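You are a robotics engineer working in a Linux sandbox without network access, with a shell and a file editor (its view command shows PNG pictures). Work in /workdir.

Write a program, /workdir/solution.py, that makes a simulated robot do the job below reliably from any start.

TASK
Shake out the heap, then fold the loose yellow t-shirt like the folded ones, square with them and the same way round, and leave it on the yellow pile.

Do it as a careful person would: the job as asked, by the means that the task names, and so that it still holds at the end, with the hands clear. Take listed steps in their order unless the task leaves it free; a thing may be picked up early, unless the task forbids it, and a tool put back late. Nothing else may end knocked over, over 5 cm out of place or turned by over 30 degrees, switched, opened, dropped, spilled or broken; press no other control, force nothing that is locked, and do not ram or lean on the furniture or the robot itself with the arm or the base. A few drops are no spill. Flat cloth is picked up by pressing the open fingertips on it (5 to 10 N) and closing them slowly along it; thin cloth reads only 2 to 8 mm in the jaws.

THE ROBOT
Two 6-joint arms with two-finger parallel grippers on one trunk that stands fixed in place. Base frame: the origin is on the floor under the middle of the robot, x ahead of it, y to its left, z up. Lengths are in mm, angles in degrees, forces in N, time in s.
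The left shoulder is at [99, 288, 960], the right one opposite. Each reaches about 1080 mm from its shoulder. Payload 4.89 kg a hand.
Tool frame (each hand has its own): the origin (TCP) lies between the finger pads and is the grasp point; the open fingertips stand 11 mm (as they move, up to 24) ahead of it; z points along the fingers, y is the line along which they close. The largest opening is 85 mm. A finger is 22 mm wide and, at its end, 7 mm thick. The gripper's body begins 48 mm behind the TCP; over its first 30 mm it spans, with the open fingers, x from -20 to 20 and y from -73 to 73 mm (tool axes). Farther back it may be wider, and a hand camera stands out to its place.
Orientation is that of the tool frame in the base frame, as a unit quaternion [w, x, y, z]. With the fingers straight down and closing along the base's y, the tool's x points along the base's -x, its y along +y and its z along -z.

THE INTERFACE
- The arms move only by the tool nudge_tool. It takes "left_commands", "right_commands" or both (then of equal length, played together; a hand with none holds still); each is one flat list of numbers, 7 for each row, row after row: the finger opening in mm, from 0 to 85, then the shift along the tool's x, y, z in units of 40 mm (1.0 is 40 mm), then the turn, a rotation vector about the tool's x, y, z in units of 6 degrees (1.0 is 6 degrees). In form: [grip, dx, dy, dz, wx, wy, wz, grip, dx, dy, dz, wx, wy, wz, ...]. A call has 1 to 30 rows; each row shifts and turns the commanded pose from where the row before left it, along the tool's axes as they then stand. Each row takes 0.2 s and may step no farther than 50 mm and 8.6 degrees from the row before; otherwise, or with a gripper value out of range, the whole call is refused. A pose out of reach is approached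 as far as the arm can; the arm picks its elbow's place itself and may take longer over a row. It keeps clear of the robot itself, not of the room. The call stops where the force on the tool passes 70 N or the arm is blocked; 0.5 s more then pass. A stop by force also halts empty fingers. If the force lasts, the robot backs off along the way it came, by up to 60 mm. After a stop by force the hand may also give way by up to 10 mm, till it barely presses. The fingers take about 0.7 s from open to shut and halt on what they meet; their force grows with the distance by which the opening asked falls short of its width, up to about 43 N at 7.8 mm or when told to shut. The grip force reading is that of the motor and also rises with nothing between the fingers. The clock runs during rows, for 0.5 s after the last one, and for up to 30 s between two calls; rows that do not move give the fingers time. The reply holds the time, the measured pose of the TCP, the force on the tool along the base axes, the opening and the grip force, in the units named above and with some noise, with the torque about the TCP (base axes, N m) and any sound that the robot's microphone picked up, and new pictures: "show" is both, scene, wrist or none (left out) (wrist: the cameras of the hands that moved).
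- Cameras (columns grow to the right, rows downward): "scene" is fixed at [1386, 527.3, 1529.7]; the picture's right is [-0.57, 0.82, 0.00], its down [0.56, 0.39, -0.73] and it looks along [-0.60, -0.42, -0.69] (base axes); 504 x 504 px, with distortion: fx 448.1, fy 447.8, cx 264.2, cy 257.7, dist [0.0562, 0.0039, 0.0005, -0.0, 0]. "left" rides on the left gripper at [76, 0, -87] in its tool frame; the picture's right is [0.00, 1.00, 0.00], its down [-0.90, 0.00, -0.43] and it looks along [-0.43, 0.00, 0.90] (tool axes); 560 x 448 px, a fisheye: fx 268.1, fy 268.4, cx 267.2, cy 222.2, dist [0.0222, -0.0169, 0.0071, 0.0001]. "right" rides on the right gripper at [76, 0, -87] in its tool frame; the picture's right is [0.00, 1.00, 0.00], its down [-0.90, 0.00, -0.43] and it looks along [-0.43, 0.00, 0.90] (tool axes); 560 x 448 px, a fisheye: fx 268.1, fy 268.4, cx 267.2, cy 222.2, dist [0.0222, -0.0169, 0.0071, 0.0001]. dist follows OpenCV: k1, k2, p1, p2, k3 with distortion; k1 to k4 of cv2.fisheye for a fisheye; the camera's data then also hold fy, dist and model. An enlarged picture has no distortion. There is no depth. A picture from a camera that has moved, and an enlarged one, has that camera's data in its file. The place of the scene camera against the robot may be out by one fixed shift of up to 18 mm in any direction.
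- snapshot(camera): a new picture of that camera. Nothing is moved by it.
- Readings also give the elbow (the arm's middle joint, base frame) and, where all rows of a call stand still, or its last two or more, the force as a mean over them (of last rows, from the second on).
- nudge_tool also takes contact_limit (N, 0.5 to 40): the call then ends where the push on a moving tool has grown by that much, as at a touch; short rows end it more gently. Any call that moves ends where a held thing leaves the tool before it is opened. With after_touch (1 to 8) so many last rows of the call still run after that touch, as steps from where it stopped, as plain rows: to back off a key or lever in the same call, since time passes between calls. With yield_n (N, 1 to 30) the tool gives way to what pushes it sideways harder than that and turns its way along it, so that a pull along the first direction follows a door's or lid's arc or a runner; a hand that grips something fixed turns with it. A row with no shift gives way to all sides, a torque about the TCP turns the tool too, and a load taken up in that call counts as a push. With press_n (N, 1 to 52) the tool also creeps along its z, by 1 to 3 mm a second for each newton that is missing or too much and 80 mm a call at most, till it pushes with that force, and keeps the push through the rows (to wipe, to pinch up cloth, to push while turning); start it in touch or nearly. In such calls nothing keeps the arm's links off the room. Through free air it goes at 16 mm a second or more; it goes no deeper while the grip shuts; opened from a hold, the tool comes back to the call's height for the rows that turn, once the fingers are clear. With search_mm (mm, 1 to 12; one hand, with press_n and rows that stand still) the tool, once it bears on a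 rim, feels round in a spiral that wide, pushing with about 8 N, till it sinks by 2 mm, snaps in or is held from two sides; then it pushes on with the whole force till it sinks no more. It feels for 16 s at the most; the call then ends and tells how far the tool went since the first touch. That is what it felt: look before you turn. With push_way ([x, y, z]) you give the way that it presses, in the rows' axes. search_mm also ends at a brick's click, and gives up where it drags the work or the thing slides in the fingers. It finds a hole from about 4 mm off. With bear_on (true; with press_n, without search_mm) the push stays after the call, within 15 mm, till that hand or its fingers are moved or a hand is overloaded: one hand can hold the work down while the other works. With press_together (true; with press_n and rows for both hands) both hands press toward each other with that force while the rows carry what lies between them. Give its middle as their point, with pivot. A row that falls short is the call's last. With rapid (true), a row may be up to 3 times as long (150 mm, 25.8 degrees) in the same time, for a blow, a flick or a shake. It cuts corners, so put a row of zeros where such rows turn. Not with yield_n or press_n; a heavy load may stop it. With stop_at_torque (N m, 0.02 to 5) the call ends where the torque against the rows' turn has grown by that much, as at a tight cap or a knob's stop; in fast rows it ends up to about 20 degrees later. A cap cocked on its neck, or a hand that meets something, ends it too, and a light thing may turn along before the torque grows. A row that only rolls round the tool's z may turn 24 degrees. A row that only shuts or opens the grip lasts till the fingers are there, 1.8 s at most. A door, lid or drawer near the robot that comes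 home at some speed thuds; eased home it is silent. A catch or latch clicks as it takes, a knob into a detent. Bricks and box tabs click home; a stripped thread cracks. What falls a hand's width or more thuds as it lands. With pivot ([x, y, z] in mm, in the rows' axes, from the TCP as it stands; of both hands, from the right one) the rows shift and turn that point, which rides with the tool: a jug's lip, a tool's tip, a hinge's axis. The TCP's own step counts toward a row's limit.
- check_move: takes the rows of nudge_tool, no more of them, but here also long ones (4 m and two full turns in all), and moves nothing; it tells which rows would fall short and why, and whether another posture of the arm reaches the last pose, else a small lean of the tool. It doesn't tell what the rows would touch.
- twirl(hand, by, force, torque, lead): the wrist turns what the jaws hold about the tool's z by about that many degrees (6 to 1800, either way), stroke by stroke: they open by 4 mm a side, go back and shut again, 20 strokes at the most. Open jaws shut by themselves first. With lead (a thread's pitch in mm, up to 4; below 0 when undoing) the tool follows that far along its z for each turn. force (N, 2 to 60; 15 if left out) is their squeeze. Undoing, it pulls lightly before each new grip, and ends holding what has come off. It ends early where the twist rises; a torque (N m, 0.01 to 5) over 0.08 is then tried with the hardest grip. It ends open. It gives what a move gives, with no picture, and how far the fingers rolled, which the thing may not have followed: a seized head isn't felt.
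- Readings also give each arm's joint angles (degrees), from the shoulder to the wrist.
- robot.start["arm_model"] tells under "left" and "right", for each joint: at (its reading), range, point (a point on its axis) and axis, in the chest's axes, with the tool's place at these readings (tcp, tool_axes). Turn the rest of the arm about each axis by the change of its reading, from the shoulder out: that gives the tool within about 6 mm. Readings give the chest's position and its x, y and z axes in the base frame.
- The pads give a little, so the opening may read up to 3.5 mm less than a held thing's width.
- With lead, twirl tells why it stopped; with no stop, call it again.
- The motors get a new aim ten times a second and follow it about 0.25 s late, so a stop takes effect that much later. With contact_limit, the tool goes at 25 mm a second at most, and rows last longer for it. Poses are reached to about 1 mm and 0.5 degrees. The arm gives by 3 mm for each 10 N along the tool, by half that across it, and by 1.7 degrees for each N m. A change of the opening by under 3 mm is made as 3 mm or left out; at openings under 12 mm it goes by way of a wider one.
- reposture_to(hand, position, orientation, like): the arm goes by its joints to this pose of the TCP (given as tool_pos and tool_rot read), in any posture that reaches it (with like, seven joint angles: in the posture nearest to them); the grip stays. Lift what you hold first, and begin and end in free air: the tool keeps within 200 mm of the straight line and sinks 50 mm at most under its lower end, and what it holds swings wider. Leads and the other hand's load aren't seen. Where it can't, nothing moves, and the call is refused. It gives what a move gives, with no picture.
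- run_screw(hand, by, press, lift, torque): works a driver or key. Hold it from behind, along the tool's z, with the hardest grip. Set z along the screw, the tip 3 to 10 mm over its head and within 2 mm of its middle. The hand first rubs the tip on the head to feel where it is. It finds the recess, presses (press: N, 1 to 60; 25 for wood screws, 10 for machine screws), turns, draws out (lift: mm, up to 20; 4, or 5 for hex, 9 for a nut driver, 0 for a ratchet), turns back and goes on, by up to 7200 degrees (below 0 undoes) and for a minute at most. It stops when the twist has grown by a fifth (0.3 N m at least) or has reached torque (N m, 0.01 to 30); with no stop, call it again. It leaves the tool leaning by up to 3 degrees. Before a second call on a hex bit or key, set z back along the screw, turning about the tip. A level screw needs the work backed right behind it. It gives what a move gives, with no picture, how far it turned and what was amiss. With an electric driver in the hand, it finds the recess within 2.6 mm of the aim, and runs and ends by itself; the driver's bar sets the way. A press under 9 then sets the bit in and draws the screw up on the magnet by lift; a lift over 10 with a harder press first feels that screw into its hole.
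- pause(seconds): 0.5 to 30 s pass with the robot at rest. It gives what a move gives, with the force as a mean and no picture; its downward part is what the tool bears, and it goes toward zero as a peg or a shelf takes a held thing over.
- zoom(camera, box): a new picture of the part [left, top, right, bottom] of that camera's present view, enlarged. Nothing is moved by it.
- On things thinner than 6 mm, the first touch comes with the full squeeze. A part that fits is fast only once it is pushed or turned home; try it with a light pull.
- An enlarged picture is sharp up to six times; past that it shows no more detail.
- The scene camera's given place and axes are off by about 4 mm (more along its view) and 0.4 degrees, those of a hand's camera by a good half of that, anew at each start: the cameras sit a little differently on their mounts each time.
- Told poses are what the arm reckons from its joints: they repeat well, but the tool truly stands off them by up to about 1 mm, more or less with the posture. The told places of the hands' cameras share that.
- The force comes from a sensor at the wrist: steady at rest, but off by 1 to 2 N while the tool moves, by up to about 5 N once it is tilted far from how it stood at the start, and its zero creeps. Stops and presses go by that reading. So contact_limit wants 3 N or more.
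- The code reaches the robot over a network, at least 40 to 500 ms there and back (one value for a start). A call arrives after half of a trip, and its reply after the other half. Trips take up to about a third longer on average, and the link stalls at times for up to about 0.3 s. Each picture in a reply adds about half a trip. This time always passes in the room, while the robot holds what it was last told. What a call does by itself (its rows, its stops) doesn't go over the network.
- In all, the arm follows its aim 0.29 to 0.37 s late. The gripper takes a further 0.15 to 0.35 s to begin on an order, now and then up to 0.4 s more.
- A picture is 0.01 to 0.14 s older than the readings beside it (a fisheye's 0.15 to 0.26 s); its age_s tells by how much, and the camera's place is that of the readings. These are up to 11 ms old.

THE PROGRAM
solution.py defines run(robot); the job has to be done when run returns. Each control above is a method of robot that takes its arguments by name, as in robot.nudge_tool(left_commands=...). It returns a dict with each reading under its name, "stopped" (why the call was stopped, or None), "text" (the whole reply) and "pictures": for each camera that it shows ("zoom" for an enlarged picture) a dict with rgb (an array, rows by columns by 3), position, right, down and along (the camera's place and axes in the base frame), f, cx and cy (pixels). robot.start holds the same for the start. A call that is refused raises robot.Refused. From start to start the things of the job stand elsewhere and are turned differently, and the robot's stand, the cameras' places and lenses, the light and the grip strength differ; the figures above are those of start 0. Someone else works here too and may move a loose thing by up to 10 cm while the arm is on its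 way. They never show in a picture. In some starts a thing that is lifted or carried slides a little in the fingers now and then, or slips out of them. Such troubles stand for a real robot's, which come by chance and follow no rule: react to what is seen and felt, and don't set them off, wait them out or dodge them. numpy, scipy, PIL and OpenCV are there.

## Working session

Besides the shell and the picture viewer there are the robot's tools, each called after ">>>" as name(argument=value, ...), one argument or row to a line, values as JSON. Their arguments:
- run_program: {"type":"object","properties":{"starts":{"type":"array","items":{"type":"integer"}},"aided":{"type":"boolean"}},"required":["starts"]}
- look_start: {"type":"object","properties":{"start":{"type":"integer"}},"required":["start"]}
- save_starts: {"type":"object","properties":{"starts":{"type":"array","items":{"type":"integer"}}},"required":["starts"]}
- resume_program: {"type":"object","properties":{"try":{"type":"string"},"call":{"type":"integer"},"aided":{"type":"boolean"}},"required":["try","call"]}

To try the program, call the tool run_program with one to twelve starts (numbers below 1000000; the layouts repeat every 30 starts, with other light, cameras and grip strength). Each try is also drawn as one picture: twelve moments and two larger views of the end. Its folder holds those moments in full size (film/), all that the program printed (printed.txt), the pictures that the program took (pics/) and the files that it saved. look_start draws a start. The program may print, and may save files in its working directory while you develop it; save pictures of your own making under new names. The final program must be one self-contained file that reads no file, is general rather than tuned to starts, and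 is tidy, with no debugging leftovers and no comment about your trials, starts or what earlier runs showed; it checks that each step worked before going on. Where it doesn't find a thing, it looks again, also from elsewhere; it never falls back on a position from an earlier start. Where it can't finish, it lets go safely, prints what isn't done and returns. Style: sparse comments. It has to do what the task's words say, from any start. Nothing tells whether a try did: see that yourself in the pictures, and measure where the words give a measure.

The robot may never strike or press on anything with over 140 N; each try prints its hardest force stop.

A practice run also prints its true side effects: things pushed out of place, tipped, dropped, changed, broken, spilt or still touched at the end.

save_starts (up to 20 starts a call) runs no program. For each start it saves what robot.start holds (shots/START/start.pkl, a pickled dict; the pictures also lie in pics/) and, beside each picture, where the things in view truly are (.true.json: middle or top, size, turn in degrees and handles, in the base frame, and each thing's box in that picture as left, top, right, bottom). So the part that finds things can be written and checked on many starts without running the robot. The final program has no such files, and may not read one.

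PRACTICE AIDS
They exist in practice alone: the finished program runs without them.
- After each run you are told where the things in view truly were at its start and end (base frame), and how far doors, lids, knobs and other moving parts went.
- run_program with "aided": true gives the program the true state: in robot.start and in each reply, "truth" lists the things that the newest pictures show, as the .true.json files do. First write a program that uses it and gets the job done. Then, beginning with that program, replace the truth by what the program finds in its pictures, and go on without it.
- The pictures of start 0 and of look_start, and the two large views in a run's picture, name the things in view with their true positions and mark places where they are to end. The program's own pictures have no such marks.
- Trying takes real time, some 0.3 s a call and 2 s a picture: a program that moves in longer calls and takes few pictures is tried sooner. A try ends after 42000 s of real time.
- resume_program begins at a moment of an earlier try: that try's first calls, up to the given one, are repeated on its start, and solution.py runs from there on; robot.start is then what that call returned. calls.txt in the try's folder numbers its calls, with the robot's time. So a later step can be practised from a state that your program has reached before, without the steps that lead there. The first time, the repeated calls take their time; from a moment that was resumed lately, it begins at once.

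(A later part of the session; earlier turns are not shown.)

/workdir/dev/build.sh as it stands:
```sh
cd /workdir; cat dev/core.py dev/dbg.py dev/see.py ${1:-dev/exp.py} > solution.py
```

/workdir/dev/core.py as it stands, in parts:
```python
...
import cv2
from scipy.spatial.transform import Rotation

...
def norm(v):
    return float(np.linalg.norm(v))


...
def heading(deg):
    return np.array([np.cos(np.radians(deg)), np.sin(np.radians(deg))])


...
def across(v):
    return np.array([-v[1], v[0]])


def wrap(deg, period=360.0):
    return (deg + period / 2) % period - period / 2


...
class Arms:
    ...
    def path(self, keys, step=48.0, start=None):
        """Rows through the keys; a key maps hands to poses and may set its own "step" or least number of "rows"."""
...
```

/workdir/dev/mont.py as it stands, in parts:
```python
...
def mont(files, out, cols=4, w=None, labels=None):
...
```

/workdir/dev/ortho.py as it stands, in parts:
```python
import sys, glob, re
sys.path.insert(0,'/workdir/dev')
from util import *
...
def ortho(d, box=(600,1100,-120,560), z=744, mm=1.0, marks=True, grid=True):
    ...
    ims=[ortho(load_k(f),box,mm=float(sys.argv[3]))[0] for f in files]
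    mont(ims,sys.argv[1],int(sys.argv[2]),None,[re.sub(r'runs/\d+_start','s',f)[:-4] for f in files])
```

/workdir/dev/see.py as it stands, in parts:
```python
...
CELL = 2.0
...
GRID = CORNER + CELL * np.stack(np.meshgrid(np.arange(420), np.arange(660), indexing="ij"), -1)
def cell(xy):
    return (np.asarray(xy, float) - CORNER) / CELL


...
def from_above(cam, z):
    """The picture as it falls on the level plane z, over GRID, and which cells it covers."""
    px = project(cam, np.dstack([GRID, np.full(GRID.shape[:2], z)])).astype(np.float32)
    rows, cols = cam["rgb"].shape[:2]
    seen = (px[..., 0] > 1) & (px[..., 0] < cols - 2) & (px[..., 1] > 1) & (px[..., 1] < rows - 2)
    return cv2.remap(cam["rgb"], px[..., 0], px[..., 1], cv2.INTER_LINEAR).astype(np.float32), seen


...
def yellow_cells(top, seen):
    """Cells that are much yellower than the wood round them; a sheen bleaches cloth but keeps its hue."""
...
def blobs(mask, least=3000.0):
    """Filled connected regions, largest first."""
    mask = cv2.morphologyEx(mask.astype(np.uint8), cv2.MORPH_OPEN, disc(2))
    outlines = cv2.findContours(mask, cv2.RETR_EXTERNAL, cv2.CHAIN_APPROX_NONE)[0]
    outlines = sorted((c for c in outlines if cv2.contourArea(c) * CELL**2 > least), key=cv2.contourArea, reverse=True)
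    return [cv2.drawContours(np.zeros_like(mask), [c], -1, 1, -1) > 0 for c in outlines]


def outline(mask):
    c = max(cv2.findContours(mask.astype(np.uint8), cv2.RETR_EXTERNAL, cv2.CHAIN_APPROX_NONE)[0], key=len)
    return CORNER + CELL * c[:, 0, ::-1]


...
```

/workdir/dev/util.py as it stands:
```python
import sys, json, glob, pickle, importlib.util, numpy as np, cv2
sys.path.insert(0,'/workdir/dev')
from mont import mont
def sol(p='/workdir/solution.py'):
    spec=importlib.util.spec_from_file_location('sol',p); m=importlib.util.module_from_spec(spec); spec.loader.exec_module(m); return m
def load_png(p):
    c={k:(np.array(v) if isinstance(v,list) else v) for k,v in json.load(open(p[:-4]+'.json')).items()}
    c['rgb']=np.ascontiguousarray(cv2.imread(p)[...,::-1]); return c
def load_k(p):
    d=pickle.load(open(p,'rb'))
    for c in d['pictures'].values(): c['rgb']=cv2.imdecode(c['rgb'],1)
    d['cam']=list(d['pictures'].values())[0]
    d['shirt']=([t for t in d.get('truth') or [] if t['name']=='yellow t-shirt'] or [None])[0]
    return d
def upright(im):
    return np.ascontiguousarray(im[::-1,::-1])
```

View /workdir/view/a.png

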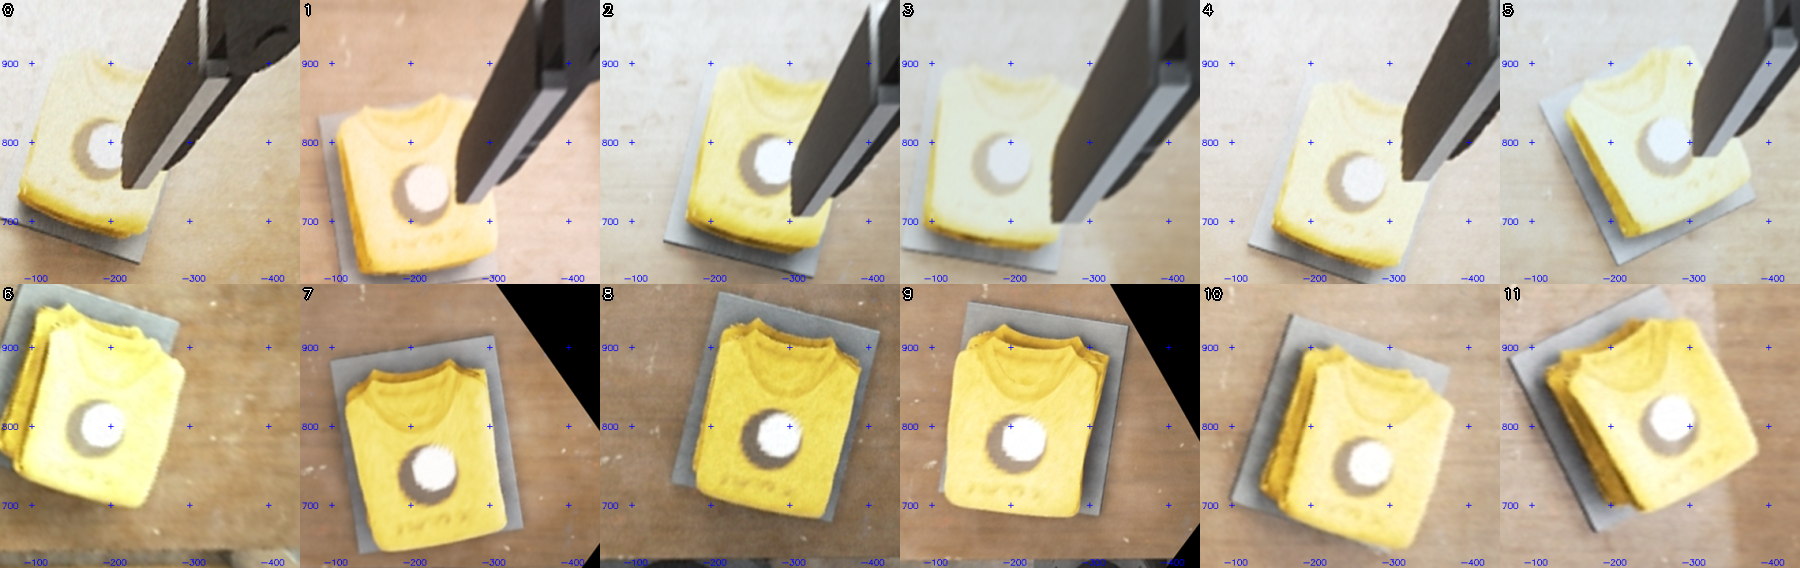

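```bash
cd /workdir; grep -h "PIC.* diag \|PIC.* flat" runs/007_start*/log.txt | cut -c1-200 | head -24
cat >> dev/see.py <<'E'


def evenly(ring, step=5.0):
    """Evenly spaced points along a closed line, with their outward normals."""
    ring = np.asarray(ring, float)
    if np.sum(ring[:, 0] * np.roll(ring[:, 1], -1) - ring[:, 1] * np.roll(ring[:, 0], -1)) < 0:
        ring = ring[::-1]
    ring = np.vstack([ring, ring[:1]])
    way = np.r_[0, np.cumsum(np.linalg.norm(np.diff(ring, axis=0), axis=1))]
    at = np.linspace(0, way[-1], int(way[-1] / step), endpoint=False)
    pts = np.stack([np.interp(at, way, c) for c in ring.T], -1)
    along = gaussian_filter1d(pts, 1.0, axis=0, order=1, mode="wrap")
    return pts, along[:, ::-1] * [1, -1] / (np.linalg.norm(along, axis=1, keepdims=True) + 1e-9)


def border(mask):
    pts, normals = evenly(gaussian_filter1d(outline(mask), 1.0, axis=0, mode="wrap"))
    return pts + normals * CELL / 2, normals


class Pattern:
    """A symmetrical outline, given by one half as (along, across); along runs from the lower edge to the collar."""

    def __init__(self, half):
        half = np.array(half, float)
        self.ring = np.vstack([half, half[-2:0:-1] * [1, -1]])
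        self.pts, self.normals = evenly(self.ring)
        bend = 1 - np.linalg.norm(gaussian_filter1d(self.normals, 6, axis=0, mode="wrap"), axis=1)
        self.weights = 0.5 + np.minimum(12 * bend, 1.0)


class Fit:
    """A pattern laid on an outline so that as much as possible of the two coincides."""

    def __init__(self, pattern, mask, edge, origin, angle):
        self.pattern, self.mask, self.origin, self.angle = pattern, mask, origin, angle
        pts, normals = edge
        tree = cKDTree(np.c_[pts, 14 * normals])
        for slack in (12, 9, 7, 5, 5, 4, 4):
            P, N = self.at(pattern.pts), self.at(pattern.normals) - self.origin
            dist, k = tree.query(np.c_[P, 14 * N])
            w = pattern.weights * np.exp(-(dist / (1.6 * slack)) ** 2)
            arm = P - P.mean(0)
            J = np.c_[N, (arm[:, 0] * N[:, 1] - arm[:, 1] * N[:, 0]) / 200]
            step = np.linalg.solve(J.T @ (J * w[:, None]) + 0.3 * np.eye(3), J.T @ (w * np.sum((pts[k] - P) * N, 1)))
            self.origin = self.origin + step[:2] + step[2] / 200 * across(self.origin - P.mean(0))
            self.angle += np.degrees(step[2] / 200)
        self.dist = dist
        self.inside = cv2.fillPoly(np.zeros(mask.shape, np.uint8), [np.round(cell(self.at(pattern.ring))[:, ::-1]).astype(np.int32)], 1) > 0
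        self.filled = (mask & self.inside).sum() / self.inside.sum()
        self.outside = (mask & ~self.inside).sum() * CELL**2
        self.score = 5 * np.sum(pattern.weights * np.exp(-(dist / 8) ** 2)) - self.outside / 50

    @property
    def axes(self):
        return np.array([heading(self.angle), heading(self.angle + 90)])

    def at(self, local):
        return self.origin + np.asarray(local, float) @ self.axes

    def local(self, xy):
        return (xy - self.origin) @ self.axes.T

    def shows(self, local, radius, slack=11.0):
        """The share of the pattern's edge near this point that the outline follows."""
        return float(np.mean(self.dist[np.linalg.norm(self.pattern.pts - local, axis=1) < radius] < slack))


def best_fit(pattern, mask, angles=range(0, 360, 4), tries=8):
    """Votes for where the pattern lies at each angle, and refines the likeliest."""
    edge = pts, normals = border(mask)
    low, size = pts.mean(0) - 640, 160
    peaks = []
    for angle in angles:
        axes = np.array([heading(angle), heading(angle + 90)])
        i, j = np.nonzero(normals @ (pattern.normals @ axes).T > 0.97)
        spot = np.clip((pts[i] - pattern.pts[j] @ axes - low) / 8, 0, size - 1).astype(int)
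        votes = np.bincount(spot @ [size, 1], pattern.weights[j], size * size).reshape(size, size)
        votes = cv2.GaussianBlur(votes, (3, 3), 0)
        peaks.append((votes.max(), angle, low + 8 * (np.array(np.unravel_index(votes.argmax(), votes.shape)) + 0.5)))
    chosen = []
    for _, angle, origin in sorted(peaks, key=lambda p: -p[0]):
        if len(chosen) < tries and all(abs(wrap(angle - a)) > 10 or norm(origin - o) > 70 for o, a in chosen):
            chosen.append((origin, angle))
    return max((Fit(pattern, mask, edge, *c) for c in chosen), key=lambda f: f.score)


NECK = [(429, 62), (440, 53), (428, 28), (424, 0)]
SHIRT = Pattern([(0, 0), (0, 165), (249, 165), (233, 202), (321, 254), (370, 184), (392, 136), *NECK])
STRIP = Pattern([(0, 0), (0, 95), (412, 95), *NECK])
FOLDED = Pattern([(211, 0), (213, 80), (225, 93), (412, 94), *NECK])
E
sed -i 's/^from scipy.spatial.transform import Rotation/from scipy.ndimage import gaussian_filter1d\nfrom scipy.spatial import cKDTree\nfrom scipy.spatial.transform import Rotation/' dev/core.py
cat > dev/shape.py <<'E'
import numpy as np
HALF=np.array([(165,0),(165,249),(202,233),(254,321),(184,370),(136,392),(62,429),(53,440),(28,428),(0,424)],float)
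E
sh dev/build.sh
cat > dev/tfit.py <<'E'
import sys,re,time; sys.path.insert(0,'/workdir/dev')
from util import *
from ortho import ortho
S=sol()
files=[]
for p in sys.argv[4:]: files+=sorted(glob.glob(p),key=lambda s:[int(x) for x in re.findall(r'\d+',s)])
ims=[];labs=[]
for f in files:
    d=load_k(f); top,seen=S.from_above(d['cam'],744)
    B=[b for b in S.blobs(S.yellow_cells(top,seen)) if S.GRID[b].mean(0)[1]>-60]
    if not B: continue
    t=time.time(); F=S.best_fit(S.SHIRT,B[0]); t=time.time()-t
    im,P=ortho(d,(520,1150,-130,620),mm=float(sys.argv[3]),grid=False)
    for p,dd in zip(F.at(S.SHIRT.pts),F.dist): cv2.circle(im,P(p),1,(0,140,0) if dd<11 else (0,0,255),-1)
    ims.append(im); labs.append(re.sub(r'runs/\d+_start','s',f)[:-4]+' %d f%.2f o%d'%(F.score,F.filled,F.outside))
print(t)
mont(ims,sys.argv[1],int(sys.argv[2]),None,labs)
E
python dev/tfit.py view/a.png 5 2.2 'runs/007_start*/k*_diag.pkl' 'runs/007_start*/k*_flat.pkl' 'runs/007_start[1-4]/k*_trail.pkl'
```

```text
PIC 11 diag t=None ([[967, -35, 761], [763, 65, 752], [981, 338, 760], [971, 157, 741]], [976.0, 358.0, 760.0], 0.42, 784.0)
PIC 15 flat_scene t=None ([[553, 140, 633], [584, 365, 638], [758, 346, 741], [778, 82, 755]], [874.0, 191.0, 742.0], 0.49, 793.0)
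PIC 16 flat t=None ([[553, 140, 633], [584, 365, 638], [758, 346, 741], [778, 82, 755]], [874.0, 191.0, 742.0], 0.49, 793.0)
PIC 13 diag t=None ([[1002, 444, 764], [841, 266, 752], [992, -14, 755], [750, 319, 748]], [838.0, 81.0, 742.0], 0.55, 775.0)
PIC 17 flat_scene t=None ([[555, 383, 2], [533, 375, 15], [500, 194, 3], [562, 86, 1]], [619.0, 104.0, 31.0], 0.23, 83.0)
PIC 18 flat t=None ([[555, 383, 2], [533, 375, 15], [500, 194, 3], [562, 86, 1]], [619.0, 104.0, 31.0], 0.23, 83.0)
PIC 11 diag t=None ([[1004, 419, 764], [801, 236, 746], [969, -18, 748], [801, 196, 744]], [959.0, 0.0, 742.0], 0.42, 783.0)
PIC 15 flat_scene t=None ([[701, 148, 2], [696, -12, 4], [537, 178, 1], [669, 23, 18]], [568.0, 247.0, 40.0], 0.27, 61.0)
PIC 16 flat t=None ([[701, 148, 2], [696, -12, 4], [537, 178, 1], [669, 23, 18]], [568.0, 247.0, 40.0], 0.27, 61.0)
PIC 11 diag t=None ([[1002, 356, 758], [828, 256, 745], [935, -55, 741], [772, 137, 746]], [965.0, -27.0, 746.0], 0.5, 783.0)
PIC 15 flat_scene t=None ([[788, 338, 17], [628, 395, 2], [522, 176, 2], [705, 67, 7]], [617.0, 92.0, 20.0], 0.47, 46.0)
PIC 16 flat t=None ([[788, 338, 17], [628, 395, 2], [522, 176, 2], [705, 67, 7]], [617.0, 92.0, 20.0], 0.47, 46.0)
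PIC 11 diag t=None ([[988, 410, 759], [809, 228, 760], [959, 2, 756], [814, 200, 744]], [972.0, 7.0, 741.0], 0.41, 783.0)
PIC 15 flat_scene t=None ([[716, 166, 2], [668, -32, 11], [534, 131, 1], [716, -2, 10]], [540.0, 149.0, 20.0], 0.29, 60.0)
PIC 16 flat t=None ([[716, 166, 2], [668, -32, 11], [534, 131, 1], [716, -2, 10]], [540.0, 149.0, 20.0], 0.29, 60.0)
PIC 11 diag t=None ([[1003, 424, 765], [821, 232, 751], [1040, -29, 753], [701, 302, 741]], [807.0, 66.0, 742.0], 0.65, 770.0)
PIC 15 flat_scene t=None ([[576, 360, 552], [702, 454, 742], [901, 229, 751], [588, 84, 589]], [700.0, 68.0, 742.0], 0.57, 767.0)
PIC 16 flat t=None ([[576, 360, 552], [702, 454, 742], [901, 229, 751], [588, 84, 589]], [700.0, 68.0, 742.0], 0.57, 767.0)
PIC 13 diag t=None ([[999, 415, 782], [822, 225, 747], [975, -36, 757], [717, 291, 741]], [818.0, 55.0, 744.0], 0.59, 783.0)
PIC 17 flat_scene t=None ([[588, 366, 544], [656, 397, 742], [889, 212, 754], [585, 53, 579]], [690.0, 43.0, 742.0], 0.55, 764.0)
PIC 18 flat t=None ([[588, 366, 544], [656, 397, 742], [889, 212, 754], [585, 53, 579]], [690.0, 43.0, 742.0], 0.55, 764.0)
PIC 13 diag t=None ([[1010, 344, 747], [929, 138, 756], [980, -51, 751], [765, 318, 741]], [830.0, 70.0, 742.0], 0.48, 792.0)
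PIC 17 flat_scene t=None ([[690, 292, 2], [520, 200, 2], [481, 215, 12], [793, 132, 6]], [677.0, 170.0, 44.0], 0.31, 57.0)
PIC 18 flat t=None ([[690, 292, 2], [520, 200, 2], [481, 215, 12], [793, 132, 6]], [677.0, 170.0, 44.0], 0.31, 57.0)
0.07957220077514648
```

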